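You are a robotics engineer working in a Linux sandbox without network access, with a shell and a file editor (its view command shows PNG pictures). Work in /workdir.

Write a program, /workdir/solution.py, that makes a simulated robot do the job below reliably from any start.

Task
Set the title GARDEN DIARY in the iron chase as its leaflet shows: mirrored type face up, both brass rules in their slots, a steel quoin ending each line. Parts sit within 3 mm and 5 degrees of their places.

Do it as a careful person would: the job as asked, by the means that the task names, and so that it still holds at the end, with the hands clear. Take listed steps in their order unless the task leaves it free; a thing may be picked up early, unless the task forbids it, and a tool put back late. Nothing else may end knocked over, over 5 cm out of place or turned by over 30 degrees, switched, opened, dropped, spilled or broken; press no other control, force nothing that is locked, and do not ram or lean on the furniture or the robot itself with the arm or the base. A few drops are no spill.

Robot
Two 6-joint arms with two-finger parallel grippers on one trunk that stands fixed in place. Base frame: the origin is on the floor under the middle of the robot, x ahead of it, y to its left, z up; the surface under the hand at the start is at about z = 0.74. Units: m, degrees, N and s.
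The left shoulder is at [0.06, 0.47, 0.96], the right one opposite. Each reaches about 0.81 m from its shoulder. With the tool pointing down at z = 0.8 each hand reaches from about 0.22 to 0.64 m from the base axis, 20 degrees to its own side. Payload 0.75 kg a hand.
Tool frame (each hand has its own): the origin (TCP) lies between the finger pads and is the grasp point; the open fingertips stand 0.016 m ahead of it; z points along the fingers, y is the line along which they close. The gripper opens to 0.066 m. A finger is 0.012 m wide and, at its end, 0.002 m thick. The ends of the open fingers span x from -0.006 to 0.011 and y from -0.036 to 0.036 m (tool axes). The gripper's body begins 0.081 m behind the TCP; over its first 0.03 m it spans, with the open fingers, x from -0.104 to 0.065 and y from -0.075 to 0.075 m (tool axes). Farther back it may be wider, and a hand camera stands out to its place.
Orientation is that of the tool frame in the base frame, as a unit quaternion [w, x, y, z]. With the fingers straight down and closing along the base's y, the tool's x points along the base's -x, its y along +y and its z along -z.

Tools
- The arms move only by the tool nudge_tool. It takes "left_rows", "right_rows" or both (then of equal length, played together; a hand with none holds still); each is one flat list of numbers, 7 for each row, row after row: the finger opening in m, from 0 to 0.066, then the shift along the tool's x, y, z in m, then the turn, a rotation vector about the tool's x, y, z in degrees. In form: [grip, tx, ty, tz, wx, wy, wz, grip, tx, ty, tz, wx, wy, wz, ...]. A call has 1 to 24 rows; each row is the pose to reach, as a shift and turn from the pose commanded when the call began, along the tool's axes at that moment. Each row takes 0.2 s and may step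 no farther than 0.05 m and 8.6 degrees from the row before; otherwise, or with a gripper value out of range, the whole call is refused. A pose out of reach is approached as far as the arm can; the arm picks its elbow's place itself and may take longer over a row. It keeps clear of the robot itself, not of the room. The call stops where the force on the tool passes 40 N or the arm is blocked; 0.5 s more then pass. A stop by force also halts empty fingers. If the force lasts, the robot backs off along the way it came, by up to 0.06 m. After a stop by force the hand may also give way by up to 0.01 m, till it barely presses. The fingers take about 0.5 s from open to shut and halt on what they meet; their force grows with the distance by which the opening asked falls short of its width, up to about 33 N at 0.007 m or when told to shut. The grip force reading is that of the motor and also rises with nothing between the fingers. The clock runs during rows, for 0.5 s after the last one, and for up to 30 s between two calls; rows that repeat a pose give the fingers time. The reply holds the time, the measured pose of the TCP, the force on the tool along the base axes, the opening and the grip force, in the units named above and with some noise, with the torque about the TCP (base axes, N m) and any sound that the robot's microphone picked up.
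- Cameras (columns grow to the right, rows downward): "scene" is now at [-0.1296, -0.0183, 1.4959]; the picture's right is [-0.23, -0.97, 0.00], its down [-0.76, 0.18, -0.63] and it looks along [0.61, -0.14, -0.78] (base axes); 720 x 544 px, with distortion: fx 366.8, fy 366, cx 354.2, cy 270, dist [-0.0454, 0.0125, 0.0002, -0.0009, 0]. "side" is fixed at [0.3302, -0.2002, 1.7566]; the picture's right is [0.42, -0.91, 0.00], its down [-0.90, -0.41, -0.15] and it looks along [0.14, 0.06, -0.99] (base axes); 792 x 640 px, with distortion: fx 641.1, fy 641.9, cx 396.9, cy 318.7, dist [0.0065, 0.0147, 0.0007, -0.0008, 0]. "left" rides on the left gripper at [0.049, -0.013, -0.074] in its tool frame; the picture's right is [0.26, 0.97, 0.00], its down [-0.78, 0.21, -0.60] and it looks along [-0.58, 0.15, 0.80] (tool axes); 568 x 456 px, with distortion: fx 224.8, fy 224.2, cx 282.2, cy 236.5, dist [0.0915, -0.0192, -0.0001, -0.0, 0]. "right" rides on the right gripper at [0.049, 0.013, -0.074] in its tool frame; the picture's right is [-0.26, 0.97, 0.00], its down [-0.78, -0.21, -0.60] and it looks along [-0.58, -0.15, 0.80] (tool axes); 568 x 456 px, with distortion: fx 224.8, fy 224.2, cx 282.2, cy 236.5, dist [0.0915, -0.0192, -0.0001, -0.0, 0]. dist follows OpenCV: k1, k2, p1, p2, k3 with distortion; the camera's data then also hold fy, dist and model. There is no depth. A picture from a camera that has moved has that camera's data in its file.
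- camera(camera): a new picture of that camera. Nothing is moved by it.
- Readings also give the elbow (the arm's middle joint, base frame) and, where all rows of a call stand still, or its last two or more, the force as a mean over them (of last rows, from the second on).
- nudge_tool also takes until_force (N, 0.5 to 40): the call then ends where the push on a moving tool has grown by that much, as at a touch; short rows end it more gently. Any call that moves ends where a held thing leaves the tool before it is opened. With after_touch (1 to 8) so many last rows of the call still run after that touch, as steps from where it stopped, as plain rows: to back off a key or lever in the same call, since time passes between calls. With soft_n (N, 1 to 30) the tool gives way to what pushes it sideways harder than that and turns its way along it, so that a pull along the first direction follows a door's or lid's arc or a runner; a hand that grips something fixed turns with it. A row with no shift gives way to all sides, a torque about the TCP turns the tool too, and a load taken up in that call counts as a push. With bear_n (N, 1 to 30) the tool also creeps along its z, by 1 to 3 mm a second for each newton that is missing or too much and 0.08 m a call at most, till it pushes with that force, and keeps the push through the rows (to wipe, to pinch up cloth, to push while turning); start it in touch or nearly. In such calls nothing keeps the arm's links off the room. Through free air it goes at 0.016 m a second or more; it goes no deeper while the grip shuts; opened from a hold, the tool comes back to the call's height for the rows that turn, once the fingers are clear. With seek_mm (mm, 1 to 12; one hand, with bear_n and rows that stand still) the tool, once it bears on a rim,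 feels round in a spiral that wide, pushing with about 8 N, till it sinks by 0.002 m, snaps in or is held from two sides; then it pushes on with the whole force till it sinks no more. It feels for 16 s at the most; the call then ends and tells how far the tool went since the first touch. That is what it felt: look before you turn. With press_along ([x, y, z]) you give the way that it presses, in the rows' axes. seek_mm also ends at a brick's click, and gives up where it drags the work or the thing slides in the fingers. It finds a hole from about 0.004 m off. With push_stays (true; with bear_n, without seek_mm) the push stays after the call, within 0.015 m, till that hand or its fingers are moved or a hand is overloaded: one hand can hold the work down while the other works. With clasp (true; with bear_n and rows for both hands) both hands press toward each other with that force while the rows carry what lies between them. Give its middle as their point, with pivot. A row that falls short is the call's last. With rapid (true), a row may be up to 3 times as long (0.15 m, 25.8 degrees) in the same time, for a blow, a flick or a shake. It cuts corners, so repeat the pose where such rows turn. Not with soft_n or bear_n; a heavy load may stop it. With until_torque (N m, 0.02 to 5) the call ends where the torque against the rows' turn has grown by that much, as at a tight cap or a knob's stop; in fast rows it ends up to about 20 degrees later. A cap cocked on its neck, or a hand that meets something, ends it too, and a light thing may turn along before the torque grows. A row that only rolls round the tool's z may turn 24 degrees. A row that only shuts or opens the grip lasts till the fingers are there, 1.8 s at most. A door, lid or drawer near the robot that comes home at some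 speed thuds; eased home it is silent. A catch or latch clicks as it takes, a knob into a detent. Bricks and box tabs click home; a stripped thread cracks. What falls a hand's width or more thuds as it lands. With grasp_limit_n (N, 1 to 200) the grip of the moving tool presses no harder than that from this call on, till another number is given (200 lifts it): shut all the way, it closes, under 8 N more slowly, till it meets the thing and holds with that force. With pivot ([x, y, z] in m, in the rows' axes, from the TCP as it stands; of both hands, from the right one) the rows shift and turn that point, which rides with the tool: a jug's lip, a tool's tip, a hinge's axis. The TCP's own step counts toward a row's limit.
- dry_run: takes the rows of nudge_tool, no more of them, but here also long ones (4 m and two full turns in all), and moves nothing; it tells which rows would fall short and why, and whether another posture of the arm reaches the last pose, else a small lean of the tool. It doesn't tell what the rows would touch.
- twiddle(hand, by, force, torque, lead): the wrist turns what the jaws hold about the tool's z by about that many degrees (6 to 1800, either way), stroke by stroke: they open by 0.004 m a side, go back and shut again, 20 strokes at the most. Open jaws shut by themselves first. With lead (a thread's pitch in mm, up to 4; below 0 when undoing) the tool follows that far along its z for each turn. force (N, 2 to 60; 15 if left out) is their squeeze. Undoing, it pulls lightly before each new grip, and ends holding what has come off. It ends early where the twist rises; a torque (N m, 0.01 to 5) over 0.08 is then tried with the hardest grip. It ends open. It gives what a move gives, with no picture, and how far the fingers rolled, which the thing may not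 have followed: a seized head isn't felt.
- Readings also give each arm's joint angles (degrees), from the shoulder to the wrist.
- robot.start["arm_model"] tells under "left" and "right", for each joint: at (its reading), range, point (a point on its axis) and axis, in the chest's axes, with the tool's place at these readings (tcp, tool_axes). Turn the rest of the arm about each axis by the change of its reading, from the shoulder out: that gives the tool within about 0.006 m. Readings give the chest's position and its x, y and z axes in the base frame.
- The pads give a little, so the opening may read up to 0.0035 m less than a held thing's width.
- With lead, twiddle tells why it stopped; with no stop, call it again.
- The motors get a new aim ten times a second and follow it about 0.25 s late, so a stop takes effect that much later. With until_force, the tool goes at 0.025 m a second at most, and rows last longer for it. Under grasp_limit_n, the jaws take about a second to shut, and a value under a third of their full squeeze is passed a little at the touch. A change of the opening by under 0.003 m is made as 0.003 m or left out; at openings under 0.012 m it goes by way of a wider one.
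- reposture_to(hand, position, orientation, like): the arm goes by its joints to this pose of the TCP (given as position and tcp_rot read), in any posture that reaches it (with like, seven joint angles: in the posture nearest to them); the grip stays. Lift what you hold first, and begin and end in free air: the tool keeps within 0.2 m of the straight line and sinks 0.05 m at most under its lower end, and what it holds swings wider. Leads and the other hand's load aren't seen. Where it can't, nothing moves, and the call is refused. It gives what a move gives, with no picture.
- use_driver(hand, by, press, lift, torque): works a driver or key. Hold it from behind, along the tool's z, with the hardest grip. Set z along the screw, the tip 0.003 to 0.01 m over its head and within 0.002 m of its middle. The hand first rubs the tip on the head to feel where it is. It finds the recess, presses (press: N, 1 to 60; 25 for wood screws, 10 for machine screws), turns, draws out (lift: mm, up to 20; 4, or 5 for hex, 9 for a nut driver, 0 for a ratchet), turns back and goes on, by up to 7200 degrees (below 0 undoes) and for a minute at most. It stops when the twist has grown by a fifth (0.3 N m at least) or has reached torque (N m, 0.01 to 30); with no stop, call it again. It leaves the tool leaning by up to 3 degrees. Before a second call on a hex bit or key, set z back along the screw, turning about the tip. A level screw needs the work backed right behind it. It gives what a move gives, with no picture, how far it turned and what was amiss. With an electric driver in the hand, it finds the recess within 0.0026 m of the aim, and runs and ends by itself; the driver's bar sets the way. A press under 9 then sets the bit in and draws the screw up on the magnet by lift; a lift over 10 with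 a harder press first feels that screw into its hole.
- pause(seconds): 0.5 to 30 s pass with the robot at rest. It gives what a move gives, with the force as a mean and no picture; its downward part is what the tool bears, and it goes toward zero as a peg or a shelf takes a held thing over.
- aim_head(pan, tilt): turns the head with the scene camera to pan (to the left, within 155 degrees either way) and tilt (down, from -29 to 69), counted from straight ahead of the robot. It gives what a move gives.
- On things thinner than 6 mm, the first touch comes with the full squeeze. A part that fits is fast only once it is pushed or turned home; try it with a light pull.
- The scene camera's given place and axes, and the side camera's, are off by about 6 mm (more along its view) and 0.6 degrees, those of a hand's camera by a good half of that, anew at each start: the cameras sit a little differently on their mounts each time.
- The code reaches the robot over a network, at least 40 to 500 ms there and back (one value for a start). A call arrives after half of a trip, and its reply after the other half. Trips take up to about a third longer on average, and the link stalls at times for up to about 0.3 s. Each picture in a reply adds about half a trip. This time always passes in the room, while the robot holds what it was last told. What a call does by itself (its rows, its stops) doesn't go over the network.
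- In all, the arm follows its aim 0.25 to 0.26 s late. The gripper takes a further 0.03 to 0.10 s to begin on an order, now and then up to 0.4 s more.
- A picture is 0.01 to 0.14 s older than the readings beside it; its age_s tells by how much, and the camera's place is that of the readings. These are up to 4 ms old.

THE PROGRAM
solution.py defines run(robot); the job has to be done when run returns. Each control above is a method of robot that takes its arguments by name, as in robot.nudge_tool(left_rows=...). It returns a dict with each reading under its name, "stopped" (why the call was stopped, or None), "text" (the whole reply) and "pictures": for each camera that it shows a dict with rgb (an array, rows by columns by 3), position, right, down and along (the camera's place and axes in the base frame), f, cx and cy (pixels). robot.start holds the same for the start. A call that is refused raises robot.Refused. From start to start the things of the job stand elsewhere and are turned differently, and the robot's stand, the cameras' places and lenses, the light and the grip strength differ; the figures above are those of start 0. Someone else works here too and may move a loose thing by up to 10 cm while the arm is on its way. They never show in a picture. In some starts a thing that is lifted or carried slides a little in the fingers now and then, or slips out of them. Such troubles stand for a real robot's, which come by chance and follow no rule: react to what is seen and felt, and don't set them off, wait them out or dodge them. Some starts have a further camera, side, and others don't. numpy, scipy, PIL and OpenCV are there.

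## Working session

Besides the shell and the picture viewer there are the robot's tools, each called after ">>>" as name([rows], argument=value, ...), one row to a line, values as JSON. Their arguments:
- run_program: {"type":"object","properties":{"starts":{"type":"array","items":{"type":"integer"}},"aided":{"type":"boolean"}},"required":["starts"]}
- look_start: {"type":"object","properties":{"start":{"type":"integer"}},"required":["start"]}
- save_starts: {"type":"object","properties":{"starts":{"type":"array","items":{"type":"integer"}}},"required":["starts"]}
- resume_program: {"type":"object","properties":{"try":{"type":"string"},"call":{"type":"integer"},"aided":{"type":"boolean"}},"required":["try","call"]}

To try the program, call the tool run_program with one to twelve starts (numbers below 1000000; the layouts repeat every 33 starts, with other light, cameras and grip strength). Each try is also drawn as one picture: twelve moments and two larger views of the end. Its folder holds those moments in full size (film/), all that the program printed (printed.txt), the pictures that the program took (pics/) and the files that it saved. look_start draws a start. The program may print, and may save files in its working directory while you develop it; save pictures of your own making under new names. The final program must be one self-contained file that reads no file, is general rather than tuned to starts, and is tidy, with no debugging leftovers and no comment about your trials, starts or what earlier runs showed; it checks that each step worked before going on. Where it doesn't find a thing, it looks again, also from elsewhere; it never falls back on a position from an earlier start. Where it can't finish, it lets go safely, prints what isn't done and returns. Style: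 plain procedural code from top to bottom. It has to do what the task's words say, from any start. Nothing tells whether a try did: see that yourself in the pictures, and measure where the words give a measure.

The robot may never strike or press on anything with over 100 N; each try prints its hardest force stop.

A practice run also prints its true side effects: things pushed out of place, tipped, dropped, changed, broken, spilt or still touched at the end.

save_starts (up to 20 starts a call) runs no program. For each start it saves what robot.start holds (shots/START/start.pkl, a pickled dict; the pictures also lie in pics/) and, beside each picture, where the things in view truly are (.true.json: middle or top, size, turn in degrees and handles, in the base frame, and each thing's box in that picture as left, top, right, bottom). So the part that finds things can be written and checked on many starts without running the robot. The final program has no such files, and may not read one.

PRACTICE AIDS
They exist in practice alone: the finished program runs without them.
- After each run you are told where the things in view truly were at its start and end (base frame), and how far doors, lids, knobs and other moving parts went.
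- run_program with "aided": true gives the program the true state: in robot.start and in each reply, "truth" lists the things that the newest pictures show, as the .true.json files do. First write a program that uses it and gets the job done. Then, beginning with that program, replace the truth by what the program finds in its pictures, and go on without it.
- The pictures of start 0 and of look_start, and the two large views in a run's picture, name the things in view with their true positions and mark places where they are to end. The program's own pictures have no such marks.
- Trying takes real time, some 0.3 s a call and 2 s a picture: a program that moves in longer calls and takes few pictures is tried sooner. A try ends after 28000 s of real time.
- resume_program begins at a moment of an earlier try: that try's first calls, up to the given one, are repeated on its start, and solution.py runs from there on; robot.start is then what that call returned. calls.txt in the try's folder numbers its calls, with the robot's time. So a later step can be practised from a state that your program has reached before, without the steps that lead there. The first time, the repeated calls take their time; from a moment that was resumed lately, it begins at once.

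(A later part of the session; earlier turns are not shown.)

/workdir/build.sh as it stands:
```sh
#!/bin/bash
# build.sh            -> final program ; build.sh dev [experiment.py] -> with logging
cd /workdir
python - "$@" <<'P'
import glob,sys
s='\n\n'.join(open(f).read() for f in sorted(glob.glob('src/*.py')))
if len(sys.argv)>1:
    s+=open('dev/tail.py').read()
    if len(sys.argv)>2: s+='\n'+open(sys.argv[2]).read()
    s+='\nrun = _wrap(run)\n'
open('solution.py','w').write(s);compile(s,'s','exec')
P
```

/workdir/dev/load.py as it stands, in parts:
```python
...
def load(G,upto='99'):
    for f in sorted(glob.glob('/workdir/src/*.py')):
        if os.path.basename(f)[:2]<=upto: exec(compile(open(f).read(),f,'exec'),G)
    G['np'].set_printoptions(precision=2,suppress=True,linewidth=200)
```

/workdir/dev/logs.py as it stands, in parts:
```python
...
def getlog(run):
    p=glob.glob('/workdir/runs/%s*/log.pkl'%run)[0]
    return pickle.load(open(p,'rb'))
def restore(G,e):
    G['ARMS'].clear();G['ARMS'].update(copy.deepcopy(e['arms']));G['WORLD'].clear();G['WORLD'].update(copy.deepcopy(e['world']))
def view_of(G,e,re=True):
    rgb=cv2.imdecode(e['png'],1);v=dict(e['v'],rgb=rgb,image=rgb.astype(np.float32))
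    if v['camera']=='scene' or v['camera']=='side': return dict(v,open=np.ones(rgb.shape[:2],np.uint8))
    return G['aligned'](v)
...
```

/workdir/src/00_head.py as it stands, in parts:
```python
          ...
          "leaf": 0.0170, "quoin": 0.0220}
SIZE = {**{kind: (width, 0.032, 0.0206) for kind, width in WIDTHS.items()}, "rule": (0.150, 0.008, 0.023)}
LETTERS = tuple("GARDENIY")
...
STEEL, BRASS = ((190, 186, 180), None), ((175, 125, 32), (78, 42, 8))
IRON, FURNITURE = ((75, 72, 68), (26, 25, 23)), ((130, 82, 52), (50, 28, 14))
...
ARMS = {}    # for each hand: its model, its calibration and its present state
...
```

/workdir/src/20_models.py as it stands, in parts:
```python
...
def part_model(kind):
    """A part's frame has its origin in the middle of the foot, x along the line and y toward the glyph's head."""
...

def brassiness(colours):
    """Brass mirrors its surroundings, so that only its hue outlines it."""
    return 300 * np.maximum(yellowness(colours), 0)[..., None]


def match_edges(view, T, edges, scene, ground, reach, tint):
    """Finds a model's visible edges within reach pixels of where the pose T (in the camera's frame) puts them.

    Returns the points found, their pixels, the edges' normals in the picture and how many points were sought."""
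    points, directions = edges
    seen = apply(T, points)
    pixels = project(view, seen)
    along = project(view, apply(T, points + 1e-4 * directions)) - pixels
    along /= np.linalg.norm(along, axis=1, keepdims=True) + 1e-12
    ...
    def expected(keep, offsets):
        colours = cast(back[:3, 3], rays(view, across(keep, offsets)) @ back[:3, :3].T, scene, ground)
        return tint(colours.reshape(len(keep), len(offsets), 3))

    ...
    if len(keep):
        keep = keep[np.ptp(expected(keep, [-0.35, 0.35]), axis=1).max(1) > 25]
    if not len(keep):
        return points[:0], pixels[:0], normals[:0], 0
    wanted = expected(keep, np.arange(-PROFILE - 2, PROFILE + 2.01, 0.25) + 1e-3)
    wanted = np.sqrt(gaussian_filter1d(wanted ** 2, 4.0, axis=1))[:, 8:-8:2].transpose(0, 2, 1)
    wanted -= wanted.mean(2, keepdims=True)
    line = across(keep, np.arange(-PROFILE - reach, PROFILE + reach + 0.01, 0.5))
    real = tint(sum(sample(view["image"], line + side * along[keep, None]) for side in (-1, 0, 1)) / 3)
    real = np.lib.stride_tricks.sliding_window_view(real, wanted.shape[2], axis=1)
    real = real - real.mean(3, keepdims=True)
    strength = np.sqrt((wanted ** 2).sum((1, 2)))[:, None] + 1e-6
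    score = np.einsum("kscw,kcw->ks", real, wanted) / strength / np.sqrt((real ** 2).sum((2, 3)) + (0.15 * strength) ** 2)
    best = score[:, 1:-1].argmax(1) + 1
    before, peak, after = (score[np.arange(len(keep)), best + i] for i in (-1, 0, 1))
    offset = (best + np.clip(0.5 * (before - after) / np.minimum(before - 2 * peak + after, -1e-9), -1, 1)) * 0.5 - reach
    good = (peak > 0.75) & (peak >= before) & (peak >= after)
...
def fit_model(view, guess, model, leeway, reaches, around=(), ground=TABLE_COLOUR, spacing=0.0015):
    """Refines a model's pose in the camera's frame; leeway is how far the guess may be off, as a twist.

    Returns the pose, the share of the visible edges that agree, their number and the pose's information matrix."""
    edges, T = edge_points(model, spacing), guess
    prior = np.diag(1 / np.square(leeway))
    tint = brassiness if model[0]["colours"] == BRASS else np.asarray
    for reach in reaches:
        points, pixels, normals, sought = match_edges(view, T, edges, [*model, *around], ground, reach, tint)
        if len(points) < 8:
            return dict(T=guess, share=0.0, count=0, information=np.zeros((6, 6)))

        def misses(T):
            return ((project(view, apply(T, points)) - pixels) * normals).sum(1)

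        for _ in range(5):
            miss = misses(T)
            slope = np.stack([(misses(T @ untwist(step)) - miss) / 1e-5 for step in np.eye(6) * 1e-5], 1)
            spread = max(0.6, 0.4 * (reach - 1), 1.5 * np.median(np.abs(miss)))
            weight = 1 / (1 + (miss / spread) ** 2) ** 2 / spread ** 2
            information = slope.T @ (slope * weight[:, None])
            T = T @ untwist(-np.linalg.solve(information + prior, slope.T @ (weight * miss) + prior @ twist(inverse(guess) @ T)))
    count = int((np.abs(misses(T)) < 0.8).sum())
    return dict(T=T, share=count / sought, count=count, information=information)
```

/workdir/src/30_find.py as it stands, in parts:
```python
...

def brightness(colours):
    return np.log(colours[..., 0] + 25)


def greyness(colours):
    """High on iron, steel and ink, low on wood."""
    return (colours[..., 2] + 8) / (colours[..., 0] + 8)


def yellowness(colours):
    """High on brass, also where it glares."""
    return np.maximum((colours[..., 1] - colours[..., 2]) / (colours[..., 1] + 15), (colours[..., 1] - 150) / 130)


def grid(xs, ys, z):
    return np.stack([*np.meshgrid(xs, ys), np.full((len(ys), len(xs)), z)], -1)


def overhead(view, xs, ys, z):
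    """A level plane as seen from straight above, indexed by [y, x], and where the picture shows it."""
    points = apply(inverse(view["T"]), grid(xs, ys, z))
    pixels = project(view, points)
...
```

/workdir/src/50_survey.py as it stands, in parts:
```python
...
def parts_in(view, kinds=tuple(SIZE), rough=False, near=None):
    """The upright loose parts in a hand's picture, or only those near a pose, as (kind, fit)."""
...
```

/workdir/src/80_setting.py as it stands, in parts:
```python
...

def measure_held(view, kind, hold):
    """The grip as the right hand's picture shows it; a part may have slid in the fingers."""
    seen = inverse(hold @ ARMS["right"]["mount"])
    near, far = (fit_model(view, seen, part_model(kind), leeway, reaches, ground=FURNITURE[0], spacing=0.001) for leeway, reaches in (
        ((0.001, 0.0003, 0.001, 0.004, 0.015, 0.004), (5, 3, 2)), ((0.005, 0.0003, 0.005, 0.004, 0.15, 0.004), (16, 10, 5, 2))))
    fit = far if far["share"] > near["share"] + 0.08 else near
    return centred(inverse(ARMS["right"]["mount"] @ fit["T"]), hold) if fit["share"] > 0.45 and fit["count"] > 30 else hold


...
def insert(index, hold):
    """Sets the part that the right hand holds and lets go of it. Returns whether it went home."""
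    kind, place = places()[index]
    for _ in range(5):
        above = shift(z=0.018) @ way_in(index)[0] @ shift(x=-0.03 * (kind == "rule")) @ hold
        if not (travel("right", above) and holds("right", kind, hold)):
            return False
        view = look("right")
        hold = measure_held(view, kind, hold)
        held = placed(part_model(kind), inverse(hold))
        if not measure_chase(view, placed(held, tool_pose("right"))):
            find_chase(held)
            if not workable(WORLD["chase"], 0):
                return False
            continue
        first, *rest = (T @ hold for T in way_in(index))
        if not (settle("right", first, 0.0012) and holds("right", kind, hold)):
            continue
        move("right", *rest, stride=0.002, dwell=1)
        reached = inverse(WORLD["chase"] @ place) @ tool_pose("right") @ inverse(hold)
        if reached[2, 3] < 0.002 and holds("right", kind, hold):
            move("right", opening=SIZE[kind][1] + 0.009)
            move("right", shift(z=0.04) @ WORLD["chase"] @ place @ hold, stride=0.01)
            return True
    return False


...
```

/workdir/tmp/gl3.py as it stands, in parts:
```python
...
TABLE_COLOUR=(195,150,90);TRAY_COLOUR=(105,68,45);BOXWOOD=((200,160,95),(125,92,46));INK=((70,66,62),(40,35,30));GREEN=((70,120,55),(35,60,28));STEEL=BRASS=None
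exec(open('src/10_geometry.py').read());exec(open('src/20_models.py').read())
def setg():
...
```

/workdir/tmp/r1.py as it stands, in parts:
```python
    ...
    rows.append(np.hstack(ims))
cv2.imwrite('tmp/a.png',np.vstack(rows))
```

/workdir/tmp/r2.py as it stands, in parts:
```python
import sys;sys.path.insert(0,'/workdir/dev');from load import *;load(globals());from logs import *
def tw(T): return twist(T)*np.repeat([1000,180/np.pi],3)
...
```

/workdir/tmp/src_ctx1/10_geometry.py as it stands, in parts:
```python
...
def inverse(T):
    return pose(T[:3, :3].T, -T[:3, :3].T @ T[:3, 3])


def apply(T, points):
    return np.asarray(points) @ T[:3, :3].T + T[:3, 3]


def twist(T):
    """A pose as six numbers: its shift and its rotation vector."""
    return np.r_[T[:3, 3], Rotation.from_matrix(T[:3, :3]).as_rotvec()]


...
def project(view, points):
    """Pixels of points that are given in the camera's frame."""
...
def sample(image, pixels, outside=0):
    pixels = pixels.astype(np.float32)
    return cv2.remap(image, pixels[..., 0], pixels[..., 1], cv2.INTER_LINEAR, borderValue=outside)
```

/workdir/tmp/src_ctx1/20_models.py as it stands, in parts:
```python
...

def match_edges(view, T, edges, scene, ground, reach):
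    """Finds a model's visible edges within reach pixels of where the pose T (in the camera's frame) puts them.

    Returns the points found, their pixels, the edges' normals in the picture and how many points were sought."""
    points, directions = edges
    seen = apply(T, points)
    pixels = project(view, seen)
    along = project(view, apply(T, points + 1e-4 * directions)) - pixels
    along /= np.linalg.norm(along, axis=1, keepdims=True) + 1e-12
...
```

```bash
cd /workdir && export OPENBLAS_NUM_THREADS=1 && python dev/tr.py 019 315 420 f | grep -v "search\|fit [A-Zl]" | cut -c1-110
```

```text
315 > set_part 13
315 > fetch rule
315 > pick right rule(426.6,-506.0,744.0|-17.3 ln0.0)
317 VIEW right
    fit 150x8 0.80 196 [ 3.2 -0.   0.4 -0.   0.2  1. ]
319 < settle True
320 < pick (3.6,0.0,28.5|0.0 ln179.7)
320 < fetch (3.6,0.0,28.5|0.0 ln179.7)
320 > insert 13 (3.6,0.0,28.5|0.0 ln179.7)
322 VIEW right
    fit 150x8 0.79 83 [-0.   0.4  1.7  0.3 -0.  -0.3]
    fit 150x8 0.81 86 [-0.9  0.6  3.4  0.1 -1.3 -0.1]
322 < held [-0.   0.   1.7  0.  -0.   0. ]
    fit chase 0.62 166 [ 0.8  0.4 -0.6  0.   0.5  0. ]
322 < chase True (431.8,-177.7,743.1|-97.9 ln0.5)
327 < settle False
329 VIEW right
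    fit 150x8 0.92 97 [-0.  -0.3 -2.1 -0.4 -1.   0.2]
    fit 150x8 0.94 101 [-0.4 -0.4 -2.9 -0.1 -1.8  0.3]
329 < held [-0.   0.  -2.1  0.  -1.   0. ]
    fit chase 0.83 165 [-0.3  0.2  0.3  0.5  0.4 -0. ]
329 < chase True (432.0,-177.4,743.4|-98.0 ln0.6)
332 < settle True
336 < insert True
338 VIEW right
    fit chase 0.70 420 [-0.  -0.7 -0.2  0.3  0.4  0. ]
338 < chase True (431.3,-177.3,743.2|-97.9 ln0.5)
    fit 150x8 0.78 164 [-0.1 -0.2 -2.1  0.   1.3 -0.1]
338 < check_seat True
338 < set_part None
338 > set_part 14
338 > fetch rule
338 > pick left rule(514.0,215.3,744.0|-2.0 ln0.0)
342 VIEW left
    fit 150x8 0.97 229 [ 0.9  0.6  1.3  1.1 -0.7 -0.1]
345 < settle True
346 < pick (4.1,0.0,30.7|0.0 ln179.9)
346 > put_down left rule
350 < put_down True
350 > pick right rule(276.2,-1.0,740.0|-89.7 ln0.0)
353 VIEW right
    fit 150x8 0.66 160 [ 1.4  0.7 -1.7  0.5  0.1 -0.4]
356 < settle True
357 < pick (2.7,0.0,28.4|0.0 ln179.8)
357 < fetch (2.7,0.0,28.4|0.0 ln179.8)
357 > insert 14 (2.7,0.0,28.4|0.0 ln179.8)
359 VIEW right
    fit 150x8 0.87 92 [ 0.  -0.6  1.3  0.1  0.9  0.2]
    fit 150x8 0.87 90 [-0.  -0.6  1.5 -0.1  1.6  0.1]
359 < held [-0.   0.   1.3  0.   0.9  0. ]
    fit chase 0.63 123 [-0.2 -0.2  0.2 -0.3  0.6  0.1]
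359 < chase True (431.1,-177.1,743.4|-97.9 ln0.7)
360 < settle True
364 < insert True
366 VIEW right
    fit chase 0.69 310 [-0.2  0.2 -1.   0.4 -0.2 -0.5]
366 < chase True (431.3,-176.9,742.4|-98.4 ln0.4)
    fit 150x8 0.60 131 [ 0.6 -0.3 -2.4  0.1  0.7 -0. ]
366 < check_seat True
366 < set_part None
366 > set_part 15
366 > fetch quoin
366 > pick right quoin(386.1,-327.3,744.0|-102.6 ln0.0)
368 VIEW right
    fit 22x32 0.73 108 [-0.9 -0.2  0.3  0.   0.   2.2]
370 < settle True
371 < pick (5.1,0.0,28.5|0.0 ln179.9)
371 < fetch (5.1,0.0,28.5|0.0 ln179.9)
371 > insert 15 (5.1,0.0,28.5|0.0 ln179.9)
373 VIEW right
    fit 22x32 0.37 55 [-0.9  0.   1.5  0.1  0.5 -0.3]
    fit 22x32 0.44 66 [-3.6 -0.   5.6  0.1  3.3 -0.3]
373 < held [-0.  0. -0.  0.  0.  0.]
    fit chase 0.63 231 [ 0.8  0.4  1.1 -0.   0.   0.2]
373 < chase True (431.6,-177.8,743.4|-98.2 ln0.0)
378 < settle True
381 < insert True
382 VIEW right
    fit chase 0.77 319 [-0.   0.3 -0.2  0.6  0.   0.2]
382 < chase True (431.8,-177.8,743.3|-98.0 ln0.6)
    fit 22x32 0.93 127 [ 0.9 -0.4 -2.1 -0.3 -0.7  0.2]
382 < check_seat True
382 < set_part None
382 > set_part 16
382 > fetch quoin
382 > pick left quoin(487.5,55.9,744.0|-96.2 ln0.0)
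385 VIEW left
    fit 22x32 0.76 93 [ 0.9  1.1 -0.3 -0.   0.2  1.4]
389 < settle True
390 < pick (2.0,0.0,30.3|0.0 ln170.1)
390 > put_down left quoin
394 < put_down True
394 > pick right quoin(292.0,-15.7,740.0|-60.0 ln0.0)
397 VIEW right
    fit 22x32 0.61 82 [-1.2  1.2  0.9  0.  -0.1 -0.3]
    fit 22x32 0.61 82 [-0.7 -0.   0.9  0.  -0.1 -0.3]
    fit 22x32 0.19 25 [-1.8 -2.1 -0.  -0.  -0.  -1.3]
    fit 22x32 0.36 48 [-1.2  2.5  1.1 -0.1 -0.1  1.7]
397 < pick None
400 VIEW right
    fit 22x32 0.87 107 [ 0.  -0.  -0.5 -0.2  0.5 -0.7]
    fit 22x32 0.23 23 [-1.1 -1.2 -0.1  0.  -0.  -0.8]
400 > pick right quoin(278.0,-14.7,740.0|-60.7 ln0.0)
403 VIEW right
    fit 22x32 0.72 106 [-0.4 -0.   1.8 -0.2 -0.  -0.6]
405 < settle True
406 < pick (3.5,0.0,29.2|0.0 ln179.9)
406 < fetch (3.5,0.0,29.2|0.0 ln179.9)
406 > insert 16 (3.5,0.0,29.2|0.0 ln179.9)
408 VIEW right
    fit 22x32 0.47 67 [-1.2  0.2  2.5  0.   0.8 -0.2]
    fit 22x32 0.50 71 [-1.6  0.3  3.8  0.   0.6 -0.1]
408 < held [-1.2  0.   2.5  0.   0.8  0. ]
    fit chase 0.62 240 [-0.3 -0.5  0.   0.1  0.3 -0.1]
408 < chase True (431.4,-177.5,743.3|-98.1 ln0.3)
411 < settle True
414 < insert True
415 VIEW right
    fit chase 0.66 352 [ 0.4  0.3  0.3  0.5  0.2 -0. ]
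415 < chase True (431.6,-178.0,743.5|-98.1 ln0.6)
    fit 22x32 0.77 106 [ 0.2  0.9 -0.3  0.4 -3.7  0.1]
415 < check_seat True
415 < set_part None
```

View /workdir/runs/019_start9/film.png

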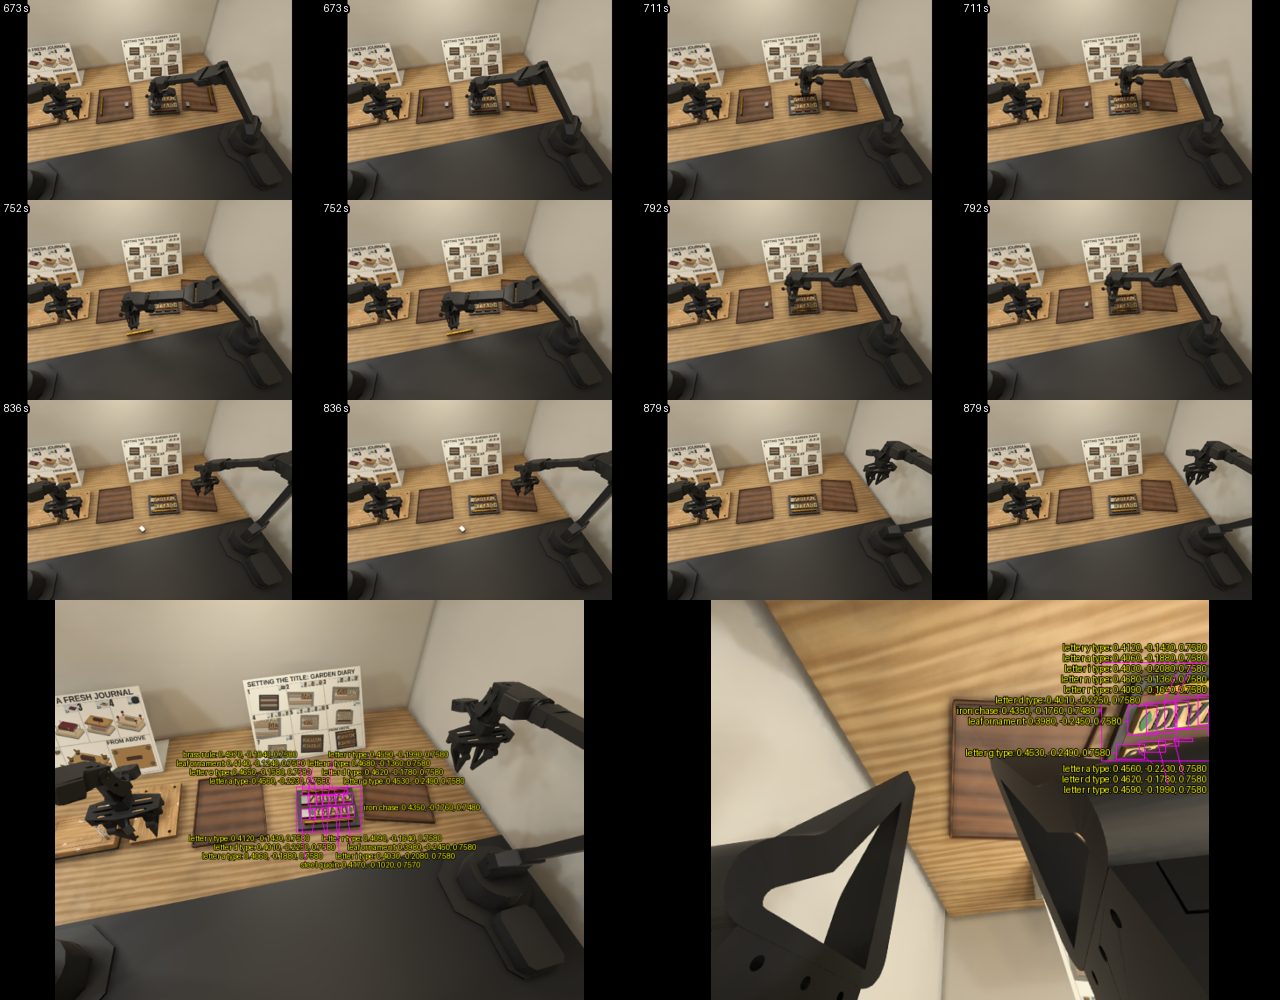

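```bash
cd /workdir && export OPENBLAS_NUM_THREADS=1 && cat > tmp/q1.py <<'P'
import sys;sys.path.insert(0,'/workdir/dev');from load import *;load(globals());from logs import *
L=getlog('019');V={e['n']:e for e in L['log'] if e['k']=='view'}
best={}
for e in L['log']:
    if e['k']=='fit' and e['what']=='22x32' and e['n'] not in best: best[e['n']]=e['T']
rows=[]
for f in (0,1):
    ims=[]
    for n in (368,385,397,400,403,373,408,382,415):
        x,y=(project(V[n]['v'],apply(best[n],(0,0,0.015)))-50).astype(int).clip(0)
        rgb=cv2.imdecode(V[n]['png'],1)[y:y+100,x:x+100].astype(np.float32)
        im=rgb[:,:,::-1] if f==0 else np.repeat((greyness(rgb)*230)[...,None],3,2)
        ims.append(cv2.resize(np.clip(im,0,255).astype(np.uint8),None,fx=3,fy=3,interpolation=cv2.INTER_CUBIC))
    ims.append(ims[0]*0)
    rows+= [np.hstack(ims[:5]),np.hstack(ims[5:])]
cv2.imwrite('tmp/a.png',np.vstack([rows[0],rows[2],rows[1],rows[3]]))
P
python tmp/q1.py
```

```text
(no output)
```

View /workdir/tmp/a.png

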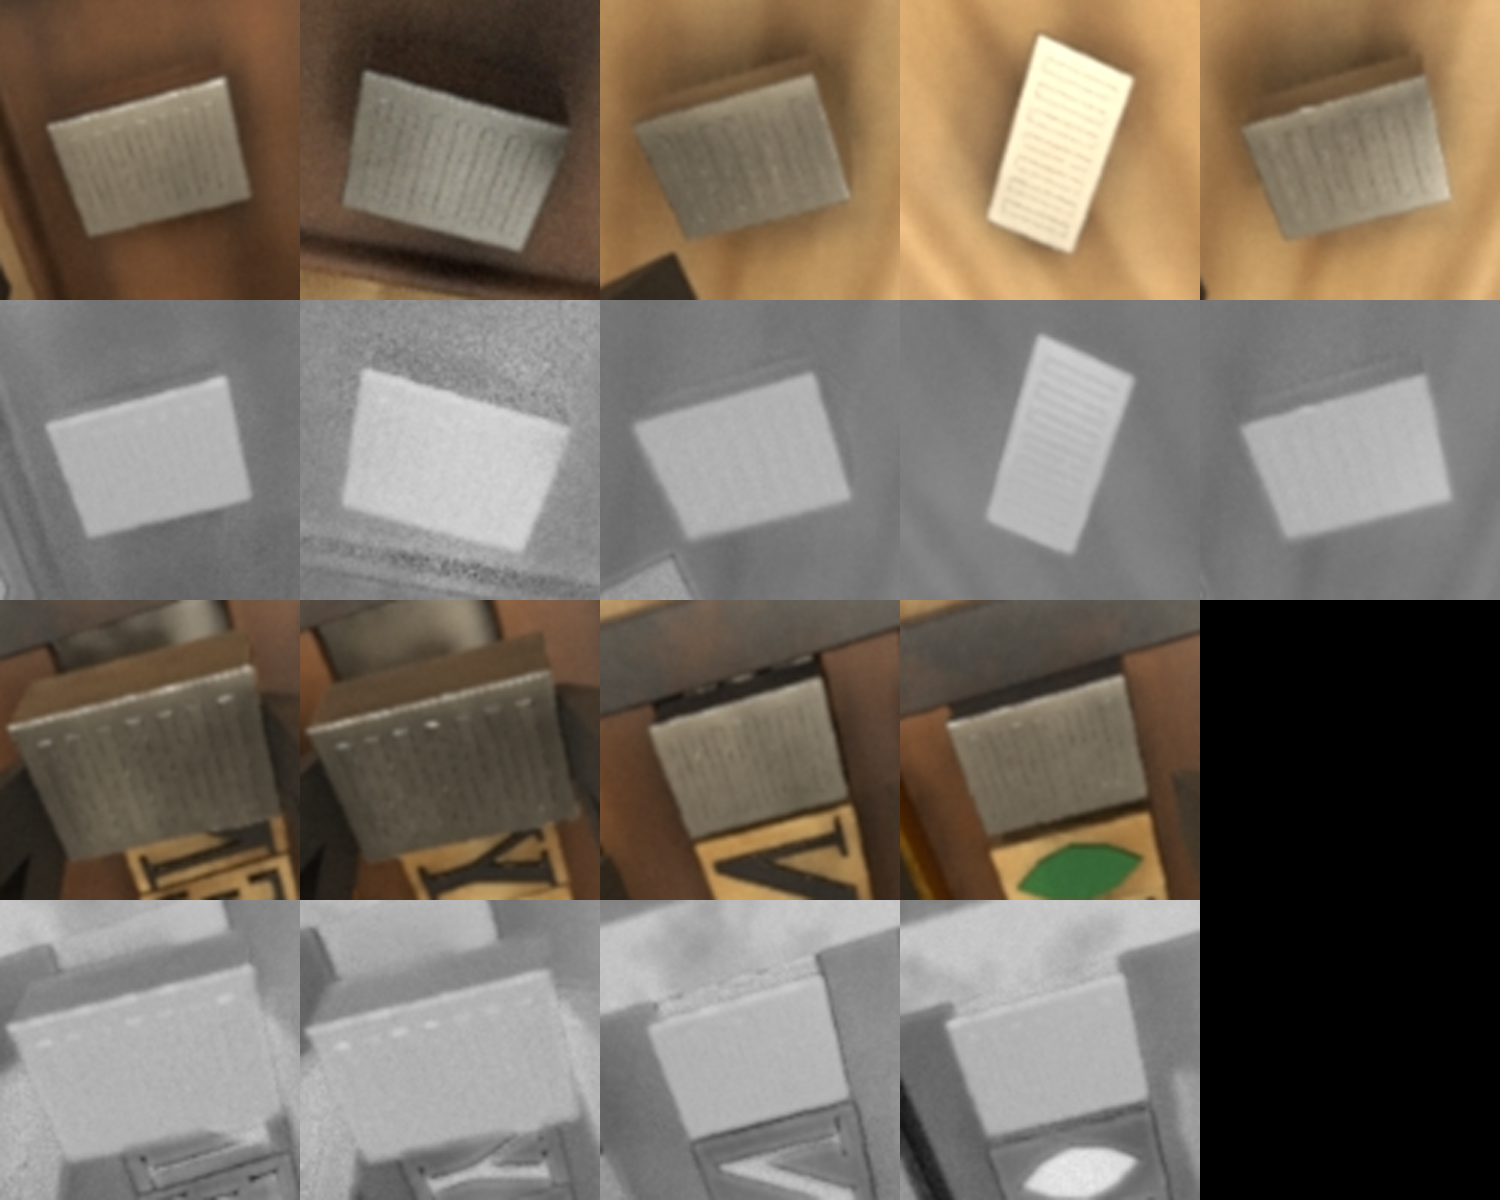

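```bash
cd /workdir && export OPENBLAS_NUM_THREADS=1 && python - <<'P'
def sub(f,a,b,n=1):
    s=open(f).read(); assert s.count(a)>=1,(f,a); open(f,'w').write(s.replace(a,b) if n==0 else s.replace(a,b,n))
f='src/20_models.py'
sub(f,'''def brassiness(colours):
    """Brass mirrors its surroundings, so that only its hue outlines it."""
    return 300 * np.maximum(yellowness(colours), 0)[..., None]


''','''def brightness(colours):
    return np.log(colours[..., 0] + 25)


def greyness(colours):
    """High on iron, steel and ink, low on wood."""
    return (colours[..., 2] + 8) / (colours[..., 0] + 8)


def yellowness(colours):
    """High on brass, also where it glares."""
    return np.maximum((colours[..., 1] - colours[..., 2]) / (colours[..., 1] + 15), (colours[..., 1] - 150) / 130)


def outlined(colours, model):
    """What shows a model's edges best: its colours, or of a metal, which mirrors the room, only the hue."""
    hue = {BRASS: yellowness, STEEL: greyness}.get(model[0]["colours"])
    return colours if hue is None else 300 * np.maximum(hue(colours), 0)[..., None]


''')
sub(f,', reach, tint)',', reach)',0)
sub(f,'tint(colours.reshape(len(keep), len(offsets), 3))','outlined(colours.reshape(len(keep), len(offsets), 3), scene)')
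sub(f,'''real = tint(sum(sample(view["image"], line + side * along[keep, None]) for side in (-1, 0, 1)) / 3)''','''real = outlined(sum(sample(view["image"], line + side * along[keep, None]) for side in (-1, 0, 1)) / 3, scene)''')
sub(f,'''    tint = brassiness if model[0]["colours"] == BRASS else np.asarray
''','')
s=open('src/30_find.py').read();a=s.index('def brightness');b=s.index('def grid');open('src/30_find.py','w').write(s[:a]+s[b:])
sub('src/00_head.py','(0.0206) for','(0.0206) for') if 0 else None
P
cat > tmp/q2.py <<'P'
import sys;sys.path.insert(0,'/workdir/dev');from load import *;load(globals());from logs import *
def tw(T): return twist(T)*np.repeat([1000,180/np.pi],3)
L=getlog('019');V={e['n']:e for e in L['log'] if e['k']=='view'}
for n in (368,385,397,400,403):
    restore(globals(),V[n]);v=view_of(globals(),V[n])
    for k,f in parts_in(v): print(n,k,'%.2f'%f['share'],f['count'],(v['T']@f['T'])[:3,3]*1000)
for e in L['log']:
    if e['k']=='out' and e['name']=='measure_held':
        restore(globals(),V[e['n']]);v=view_of(globals(),V[e['n']]);k,h=e['a'][1:]
        for lw,re in (((0.001, 0.0003, 0.001, 0.004, 0.015, 0.004), (5, 3, 2)), ((0.005, 0.0003, 0.005, 0.004, 0.15, 0.004),(16,10,5,2))):
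            g=inverse(h@ARMS['right']['mount']);f=fit_model(v,g,part_model(k),lw,re,ground=FURNITURE[0],spacing=.001);print(e['n'],k,'%.2f'%f['share'],f['count'],tw(inverse(g)@f['T']))
P
python tmp/q2.py
```

```text
368 quoin 1.00 95 [ 386.49 -327.54  746.64]
385 quoin 0.97 71 [486.42  58.03 745.69]
397 quoin 1.00 71 [277.57 -14.84 742.24]
400 quoin 0.96 80 [277.94 -14.48 741.35]
403 quoin 1.00 95 [278.11 -14.84 742.57]
322 rule 0.79 83 [-0.01  0.36  1.67  0.31 -0.01 -0.25]
322 rule 0.81 86 [-0.89  0.56  3.41  0.12 -1.28 -0.15]
329 rule 0.92 97 [-0.01 -0.26 -2.13 -0.38 -1.04  0.2 ]
329 rule 0.94 101 [-0.35 -0.37 -2.89 -0.09 -1.82  0.28]
359 rule 0.87 92 [ 0.   -0.63  1.28  0.06  0.94  0.15]
359 rule 0.87 90 [-0.03 -0.58  1.51 -0.1   1.59  0.07]
373 quoin 0.89 63 [-0.47 -0.07  1.19  0.09 -0.26 -0.17]
373 quoin 0.89 63 [-0.69 -0.04  1.54  0.07 -0.05 -0.17]
408 quoin 0.70 44 [-0.04 -0.03  0.96  0.07 -0.45 -0.13]
408 quoin 0.84 52 [-0.87 -0.03  2.66  0.1  -0.02 -0.19]
```

```bash
cd /workdir && export OPENBLAS_NUM_THREADS=1 && python - <<'P'
def sub(f,a,b,n=1):
    s=open(f).read(); assert s.count(a)>=1,(f,a); open(f,'w').write(s.replace(a,b) if n==0 else s.replace(a,b,n))
sub('src/80_setting.py','reached[2, 3] < 0.002','reached[2, 3] < 0.0035')
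sub('src/00_head.py',''', "rule": (0.150, 0.008, 0.023)}''',''',
        "quoin": (0.022, 0.032, 0.021), "rule": (0.150, 0.008, 0.023)}''')
P
cat > tmp/expgo.py <<'E'
_sp, _se = set_part, search
def set_part(index):
    try: _sp(index)
    except Trouble as t: print('TROUBLE', index, t)
def search(kind, wanted, near, radius=0.1): _se(kind, wanted, near, min(radius, 0.12))
E
./build.sh dev tmp/expgo.py
```

```text
(no output)
```

>>> run_program(starts=[99,100,101,102,103,104])

```text
start 99: the program ran to its end; ended at 2828 s after 1374 calls; force stops 0; side effects: none; picture: runs/020_start99/film.png
truly, at the start (base frame, m): iron chase middle [0.527, -0.156, 0.748], turned -9.0 degrees; letter g type middle [0.528, 0.063, 0.756], turned -98.0 degrees; letter a type middle [0.437, -0.343, 0.756], turned -110.0 degrees; letter r type middle [0.592, 0.005, 0.756], turned -100.0 degrees; letter d type middle [0.49, -0.412, 0.756], turned -98.0 degrees; letter e type middle [0.463, 0.121, 0.756], turned -90.0 degrees; letter n type middle [0.358, -0.38, 0.756], turned -105.0 degrees; leaf ornament middle [0.345, -0.432, 0.756], turned -110.0 degrees; letter d type middle [0.456, 0.014, 0.756], turned -94.0 degrees; letter i type middle [0.503, -0.36, 0.756], turned -100.0 degrees; letter a type middle [0.531, 0.117, 0.756], turned -92.0 degrees; letter r type middle [0.411, -0.448, 0.756], turned -106.0 degrees; letter y type middle [0.46, 0.067, 0.756], turned -94.0 degrees; leaf ornament middle [0.424, -0.396, 0.756], turned -106.0 degrees; brass rule middle [0.42, -0.502, 0.756], turned -14.0 degrees; steel quoin middle [0.524, 0.009, 0.755], turned -98.0 degrees
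truly, at the end (base frame, m): iron chase middle [0.452, -0.198, 0.748], turned -8.0 degrees; letter g type middle [0.511, -0.178, 0.758], turned -7.0 degrees; letter a type middle [0.485, -0.174, 0.758], turned -8.0 degrees; letter r type middle [0.424, -0.222, 0.758], turned -8.0 degrees; letter d type middle [0.439, -0.169, 0.758], turned -8.0 degrees; letter e type middle [0.203, 0.023, 0.752], turned -169.0 degrees; letter n type middle [0.295, -0.225, 0.752], turned 180.0 degrees; leaf ornament middle [0.507, -0.233, 0.758], turned -8.0 degrees; letter d type middle [0.487, -0.23, 0.758], turned -8.0 degrees; letter i type middle [0.47, -0.227, 0.758], turned -8.0 degrees; letter a type middle [0.449, -0.225, 0.758], turned -8.0 degrees; letter r type middle [0.461, -0.172, 0.758], turned -8.0 degrees; letter y type middle [0.311, -0.137, 0.752], turned 0.0 degrees; leaf ornament middle [0.265, -0.332, 0.752], turned 180.0 degrees; brass rule middle [0.433, -0.258, 0.763], turned -8.0 degrees; steel quoin middle [0.524, 0.009, 0.755], turned -98.0 degrees
TROUBLE 4 no E was found within reach
TROUBLE 5 N did not go in
TROUBLE 11 Y did not go in
TROUBLE 12 leaf did not go in
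TROUBLE 13 rule did not go in
DEV seat not confirmed 14
TROUBLE 15 quoin did not go in
TROUBLE 16 quoin did not go in
calls 1374 pics 463 real 2115 cpu 228

start 100: the program ran to its end; ended at 3659 s after 2003 calls; force stops 0; side effects: none; picture: runs/020_start100/film.png
truly, at the start (base frame, m): iron chase middle [0.564, -0.157, 0.748], turned 4.0 degrees; letter g type middle [0.543, 0.108, 0.756], turned -95.0 degrees; letter a type middle [0.534, -0.334, 0.756], turned -95.0 degrees; letter r type middle [0.61, 0.053, 0.756], turned -97.0 degrees; letter d type middle [0.603, -0.387, 0.756], turned -84.0 degrees; letter e type middle [0.475, 0.163, 0.756], turned -87.0 degrees; letter n type middle [0.467, -0.389, 0.756], turned -90.0 degrees; leaf ornament middle [0.468, -0.443, 0.756], turned -96.0 degrees; letter d type middle [0.474, 0.055, 0.756], turned -91.0 degrees; letter i type middle [0.602, -0.333, 0.756], turned -85.0 degrees; letter a type middle [0.543, 0.162, 0.756], turned -89.0 degrees; letter r type middle [0.536, -0.442, 0.756], turned -91.0 degrees; letter y type middle [0.475, 0.109, 0.756], turned -90.0 degrees; leaf ornament middle [0.535, -0.388, 0.756], turned -91.0 degrees; brass rule middle [0.558, -0.492, 0.756], turned 1.0 degrees; steel quoin middle [0.542, 0.054, 0.755], turned -95.0 degrees
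truly, at the end (base frame, m): iron chase middle [0.483, -0.192, 0.748], turned 4.0 degrees; letter g type middle [0.509, -0.162, 0.758], turned 4.0 degrees; letter a type middle [0.483, -0.164, 0.758], turned 4.0 degrees; letter r type middle [0.304, -0.299, 0.752], turned 1.0 degrees; letter d type middle [0.485, -0.219, 0.758], turned 5.0 degrees; letter e type middle [0.288, -0.164, 0.752], turned 0.0 degrees; letter n type middle [0.395, -0.358, 0.752], turned -180.0 degrees; leaf ornament middle [0.506, -0.217, 0.758], turned 4.0 degrees; letter d type middle [0.474, 0.055, 0.756], turned -91.0 degrees; letter i type middle [0.467, -0.22, 0.758], turned 5.0 degrees; letter a type middle [0.273, -0.092, 0.752], turned 1.0 degrees; letter r type middle [0.459, -0.166, 0.758], turned 4.0 degrees; letter y type middle [0.335, -0.059, 0.752], turned 1.0 degrees; leaf ornament middle [0.335, -0.358, 0.752], turned -29.0 degrees; brass rule middle [0.267, 0.032, 0.752], turned 90.0 degrees; steel quoin middle [0.542, 0.054, 0.755], turned -95.0 degrees
STOPPED 51 stopped in row 6 (right hand): the held thing left the tool; the commanded pose is now the measured one
TROUBLE 3 D did not go in
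TROUBLE 4 E did not go in
TROUBLE 5 N did not go in
TROUBLE 9 A did not go in
TROUBLE 10 R did not go in
TROUBLE 11 Y did not go in
TROUBLE 12 leaf did not go in
TROUBLE 13 no rule could be taken
TROUBLE 14 no rule could be taken
TROUBLE 15 quoin did not go in
TROUBLE 16 quoin did not go in
calls 2003 pics 637 real 2737 cpu 306

start 101: the program ran to its end; ended at 946 s after 473 calls; force stops 0; side effects: none; picture: runs/020_start101/film.png
truly, at the start (base frame, m): iron chase middle [0.523, -0.114, 0.748], turned -90.0 degrees; letter g type middle [0.587, 0.14, 0.756], turned -95.0 degrees; letter a type middle [0.568, -0.304, 0.756], turned -96.0 degrees; letter r type middle [0.655, 0.086, 0.756], turned -97.0 degrees; letter d type middle [0.636, -0.358, 0.756], turned -85.0 degrees; letter e type middle [0.519, 0.194, 0.756], turned -86.0 degrees; letter n type middle [0.5, -0.358, 0.756], turned -91.0 degrees; leaf ornament middle [0.5, -0.412, 0.756], turned -97.0 degrees; letter d type middle [0.519, 0.086, 0.756], turned -90.0 degrees; letter i type middle [0.636, -0.304, 0.756], turned -86.0 degrees; letter a type middle [0.587, 0.194, 0.756], turned -88.0 degrees; letter r type middle [0.568, -0.412, 0.756], turned -92.0 degrees; letter y type middle [0.519, 0.14, 0.756], turned -90.0 degrees; leaf ornament middle [0.568, -0.358, 0.756], turned -92.0 degrees; brass rule middle [0.59, -0.462, 0.756], turned 0.0 degrees; steel quoin middle [0.587, 0.086, 0.755], turned -94.0 degrees
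truly, at the end (base frame, m): iron chase middle [0.412, -0.141, 0.748], turned -94.0 degrees; letter g type middle [0.434, -0.213, 0.758], turned -94.0 degrees; letter a type middle [0.436, -0.187, 0.758], turned -94.0 degrees; letter r type middle [0.655, 0.086, 0.756], turned -97.0 degrees; letter d type middle [0.439, -0.142, 0.758], turned -94.0 degrees; letter e type middle [0.44, -0.121, 0.758], turned -94.0 degrees; letter n type middle [0.442, -0.099, 0.758], turned -94.0 degrees; leaf ornament middle [0.379, -0.212, 0.758], turned -94.0 degrees; letter d type middle [0.381, -0.192, 0.758], turned -94.0 degrees; letter i type middle [0.382, -0.174, 0.758], turned 86.0 degrees; letter a type middle [0.383, -0.154, 0.758], turned -94.0 degrees; letter r type middle [0.437, -0.163, 0.758], turned -94.0 degrees; letter y type middle [0.387, -0.111, 0.758], turned -94.0 degrees; leaf ornament middle [0.388, -0.092, 0.758], turned -94.0 degrees; brass rule middle [0.474, -0.146, 0.758], turned -94.0 degrees; steel quoin middle [0.39, -0.069, 0.757], turned 86.0 degrees
TROUBLE 10 no R was found within reach
STOPPED 378 stopped in row 4 (right hand): the held thing left the tool; the commanded pose is now the measured one
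DEV lost 13
calls 473 pics 87 real 720 cpu 45

start 102: the program ran to its end; ended at 273 s after 131 calls; force stops 0; side effects: none; picture: runs/020_start102/film.png
truly, at the start (base frame, m): iron chase middle [0.652, -0.099, 0.748], turned -7.0 degrees; letter g type middle [0.494, 0.134, 0.756], turned -94.0 degrees; letter a type middle [0.573, -0.295, 0.756], turned -120.0 degrees; letter r type middle [0.563, 0.08, 0.756], turned -96.0 degrees; letter d type middle [0.613, -0.372, 0.756], turned -109.0 degrees; letter e type middle [0.426, 0.187, 0.756], turned -86.0 degrees; letter n type middle [0.489, -0.316, 0.756], turned -115.0 degrees; leaf ornament middle [0.467, -0.366, 0.756], turned -121.0 degrees; letter d type middle [0.427, 0.079, 0.756], turned -90.0 degrees; letter i type middle [0.635, -0.323, 0.756], turned -110.0 degrees; letter a type middle [0.494, 0.188, 0.756], turned -88.0 degrees; letter r type middle [0.529, -0.394, 0.756], turned -116.0 degrees; letter y type middle [0.426, 0.133, 0.756], turned -89.0 degrees; leaf ornament middle [0.551, -0.344, 0.756], turned -116.0 degrees; brass rule middle [0.529, -0.448, 0.756], turned -24.0 degrees; steel quoin middle [0.495, 0.08, 0.755], turned -93.0 degrees
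truly, at the end (base frame, m): iron chase middle [0.646, -0.101, 0.748], turned -5.0 degrees; letter g type middle [0.494, 0.134, 0.756], turned -94.0 degrees; letter a type middle [0.573, -0.295, 0.756], turned -120.0 degrees; letter r type middle [0.563, 0.08, 0.756], turned -96.0 degrees; letter d type middle [0.613, -0.372, 0.756], turned -109.0 degrees; letter e type middle [0.426, 0.187, 0.756], turned -86.0 degrees; letter n type middle [0.489, -0.316, 0.756], turned -115.0 degrees; leaf ornament middle [0.467, -0.366, 0.756], turned -121.0 degrees; letter d type middle [0.427, 0.079, 0.756], turned -90.0 degrees; letter i type middle [0.635, -0.323, 0.756], turned -110.0 degrees; letter a type middle [0.494, 0.188, 0.756], turned -88.0 degrees; letter r type middle [0.529, -0.394, 0.756], turned -116.0 degrees; letter y type middle [0.426, 0.133, 0.756], turned -89.0 degrees; leaf ornament middle [0.551, -0.344, 0.756], turned -116.0 degrees; brass rule middle [0.529, -0.448, 0.756], turned -24.0 degrees; steel quoin middle [0.495, 0.08, 0.755], turned -93.0 degrees
STOPPED 72 stopped in row 4 (right hand): the held thing left the tool; the commanded pose is now the measured one
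STOPPED 87 stopped in row 4 (right hand): the held thing left the tool; the commanded pose is now the measured one
STOPPED 100 stopped in row 4 (right hand): the held thing left the tool; the commanded pose is now the measured one
STOPPED 112 stopped in row 4 (right hand): the held thing left the tool; the commanded pose is now the measured one
STOPPED 129 stopped in row 4 (right hand): the held thing left the tool; the commanded pose is now the measured one
Traceback (most recent call last):
  File "solution.py", line 1357, in run
    try: fn(rec)
         ~~^^^^^
  File "solution.py", line 1303, in run
    prepare()
    ~~~~~~~^^
  File "solution.py", line 1296, in prepare
    draw_chase_near()
    ~~~~~~~~~~~~~~~^^
  File "solution.py", line 1341, in f
    r = fn(*a, **kw)
  File "solution.py", line 1145, in draw_chase_near
    raise Trouble("the chase could not be drawn into reach")
<run_path>.Trouble: the chase could not be drawn into reach

calls 131 pics 35 real 201 cpu 37

start 103: the program ran to its end; ended at 3333 s after 1806 calls; force stops 0; side effects: none; picture: runs/020_start103/film.png
truly, at the start (base frame, m): iron chase middle [0.503, -0.157, 0.748], turned -1.0 degrees; letter g type middle [0.463, 0.116, 0.756], turned -99.0 degrees; letter a type middle [0.469, -0.329, 0.756], turned -106.0 degrees; letter r type middle [0.526, 0.057, 0.756], turned -101.0 degrees; letter d type middle [0.526, -0.394, 0.756], turned -94.0 degrees; letter e type middle [0.4, 0.175, 0.756], turned -91.0 degrees; letter n type middle [0.392, -0.371, 0.756], turned -101.0 degrees; leaf ornament middle [0.383, -0.424, 0.756], turned -106.0 degrees; letter d type middle [0.391, 0.068, 0.756], turned -95.0 degrees; letter i type middle [0.536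, -0.341, 0.756], turned -96.0 degrees; letter a type middle [0.467, 0.17, 0.756], turned -93.0 degrees; letter r type middle [0.45, -0.436, 0.756], turned -102.0 degrees; letter y type middle [0.395, 0.122, 0.756], turned -95.0 degrees; leaf ornament middle [0.459, -0.383, 0.756], turned -102.0 degrees; brass rule middle [0.463, -0.489, 0.756], turned -10.0 degrees; steel quoin middle [0.459, 0.062, 0.755], turned -99.0 degrees
truly, at the end (base frame, m): iron chase middle [0.461, -0.181, 0.748], turned 0.0 degrees; letter g type middle [0.499, -0.154, 0.758], turned 0.0 degrees; letter a type middle [0.471, -0.154, 0.758], turned 0.0 degrees; letter r type middle [0.274, -0.21, 0.752], turned 0.0 degrees; letter d type middle [0.424, -0.153, 0.758], turned -1.0 degrees; letter e type middle [0.304, -0.361, 0.752], turned 0.0 degrees; letter n type middle [0.287, -0.287, 0.752], turned -1.0 degrees; leaf ornament middle [0.502, -0.208, 0.758], turned 0.0 degrees; letter d type middle [0.481, -0.208, 0.758], turned -1.0 degrees; letter i type middle [0.462, -0.208, 0.758], turned 0.0 degrees; letter a type middle [0.434, -0.208, 0.758], turned -1.0 degrees; letter r type middle [0.447, -0.153, 0.758], turned 0.0 degrees; letter y type middle [0.276, -0.136, 0.752], turned 0.0 degrees; leaf ornament middle [0.278, -0.06, 0.752], turned 0.0 degrees; brass rule middle [0.337, -0.015, 0.752], turned -30.0 degrees; steel quoin middle [0.459, 0.062, 0.755], turned -99.0 degrees
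DEV seat not confirmed 3
TROUBLE 4 E did not go in
TROUBLE 5 N did not go in
DEV seat not confirmed 8
TROUBLE 10 R did not go in
TROUBLE 11 Y did not go in
TROUBLE 12 leaf did not go in
TROUBLE 13 rule did not go in
TROUBLE 14 rule did not go in
TROUBLE 15 quoin did not go in
TROUBLE 16 quoin did not go in
calls 1806 pics 627 real 2642 cpu 300

start 104: the program ran to its end; ended at 915 s after 448 calls; force stops 0; side effects: none; picture: runs/020_start104/film.png
truly, at the start (base frame, m): iron chase middle [0.521, -0.163, 0.748], turned -91.0 degrees; letter g type middle [0.447, 0.08, 0.756], turned -76.0 degrees; letter a type middle [0.393, -0.344, 0.756], turned -88.0 degrees; letter r type middle [0.529, 0.051, 0.756], turned -78.0 degrees; letter d type middle [0.467, -0.389, 0.756], turned -77.0 degrees; letter e type middle [0.365, 0.109, 0.756], turned -67.0 degrees; letter n type middle [0.333, -0.406, 0.756], turned -84.0 degrees; leaf ornament middle [0.339, -0.46, 0.756], turned -89.0 degrees; letter d type middle [0.4, 0.007, 0.756], turned -71.0 degrees; letter i type middle [0.461, -0.336, 0.756], turned -78.0 degrees; letter a type middle [0.429, 0.131, 0.756], turned -69.0 degrees; letter r type middle [0.407, -0.451, 0.756], turned -84.0 degrees; letter y type middle [0.383, 0.058, 0.756], turned -71.0 degrees; leaf ornament middle [0.4, -0.398, 0.756], turned -84.0 degrees; brass rule middle [0.435, -0.498, 0.756], turned 7.0 degrees; steel quoin middle [0.465, 0.029, 0.755], turned -75.0 degrees
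truly, at the end (base frame, m): iron chase middle [0.415, -0.166, 0.748], turned -94.0 degrees; letter g type middle [0.437, -0.238, 0.758], turned -94.0 degrees; letter a type middle [0.438, -0.212, 0.758], turned -94.0 degrees; letter r type middle [0.388, -0.155, 0.758], turned -94.0 degrees; letter d type middle [0.442, -0.167, 0.758], turned -94.0 degrees; letter e type middle [0.444, -0.146, 0.758], turned -94.0 degrees; letter n type middle [0.445, -0.124, 0.758], turned -94.0 degrees; leaf ornament middle [0.382, -0.237, 0.758], turned -94.0 degrees; letter d type middle [0.383, -0.217, 0.758], turned -94.0 degrees; letter i type middle [0.385, -0.199, 0.758], turned -94.0 degrees; letter a type middle [0.386, -0.179, 0.758], turned -94.0 degrees; letter r type middle [0.441, -0.188, 0.758], turned -94.0 degrees; letter y type middle [0.39, -0.135, 0.758], turned -94.0 degrees; leaf ornament middle [0.391, -0.115, 0.758], turned -94.0 degrees; brass rule middle [0.477, -0.17, 0.758], turned 86.0 degrees; steel quoin middle [0.393, -0.094, 0.757], turned -95.0 degrees
calls 448 pics 91 real 659 cpu 48
```

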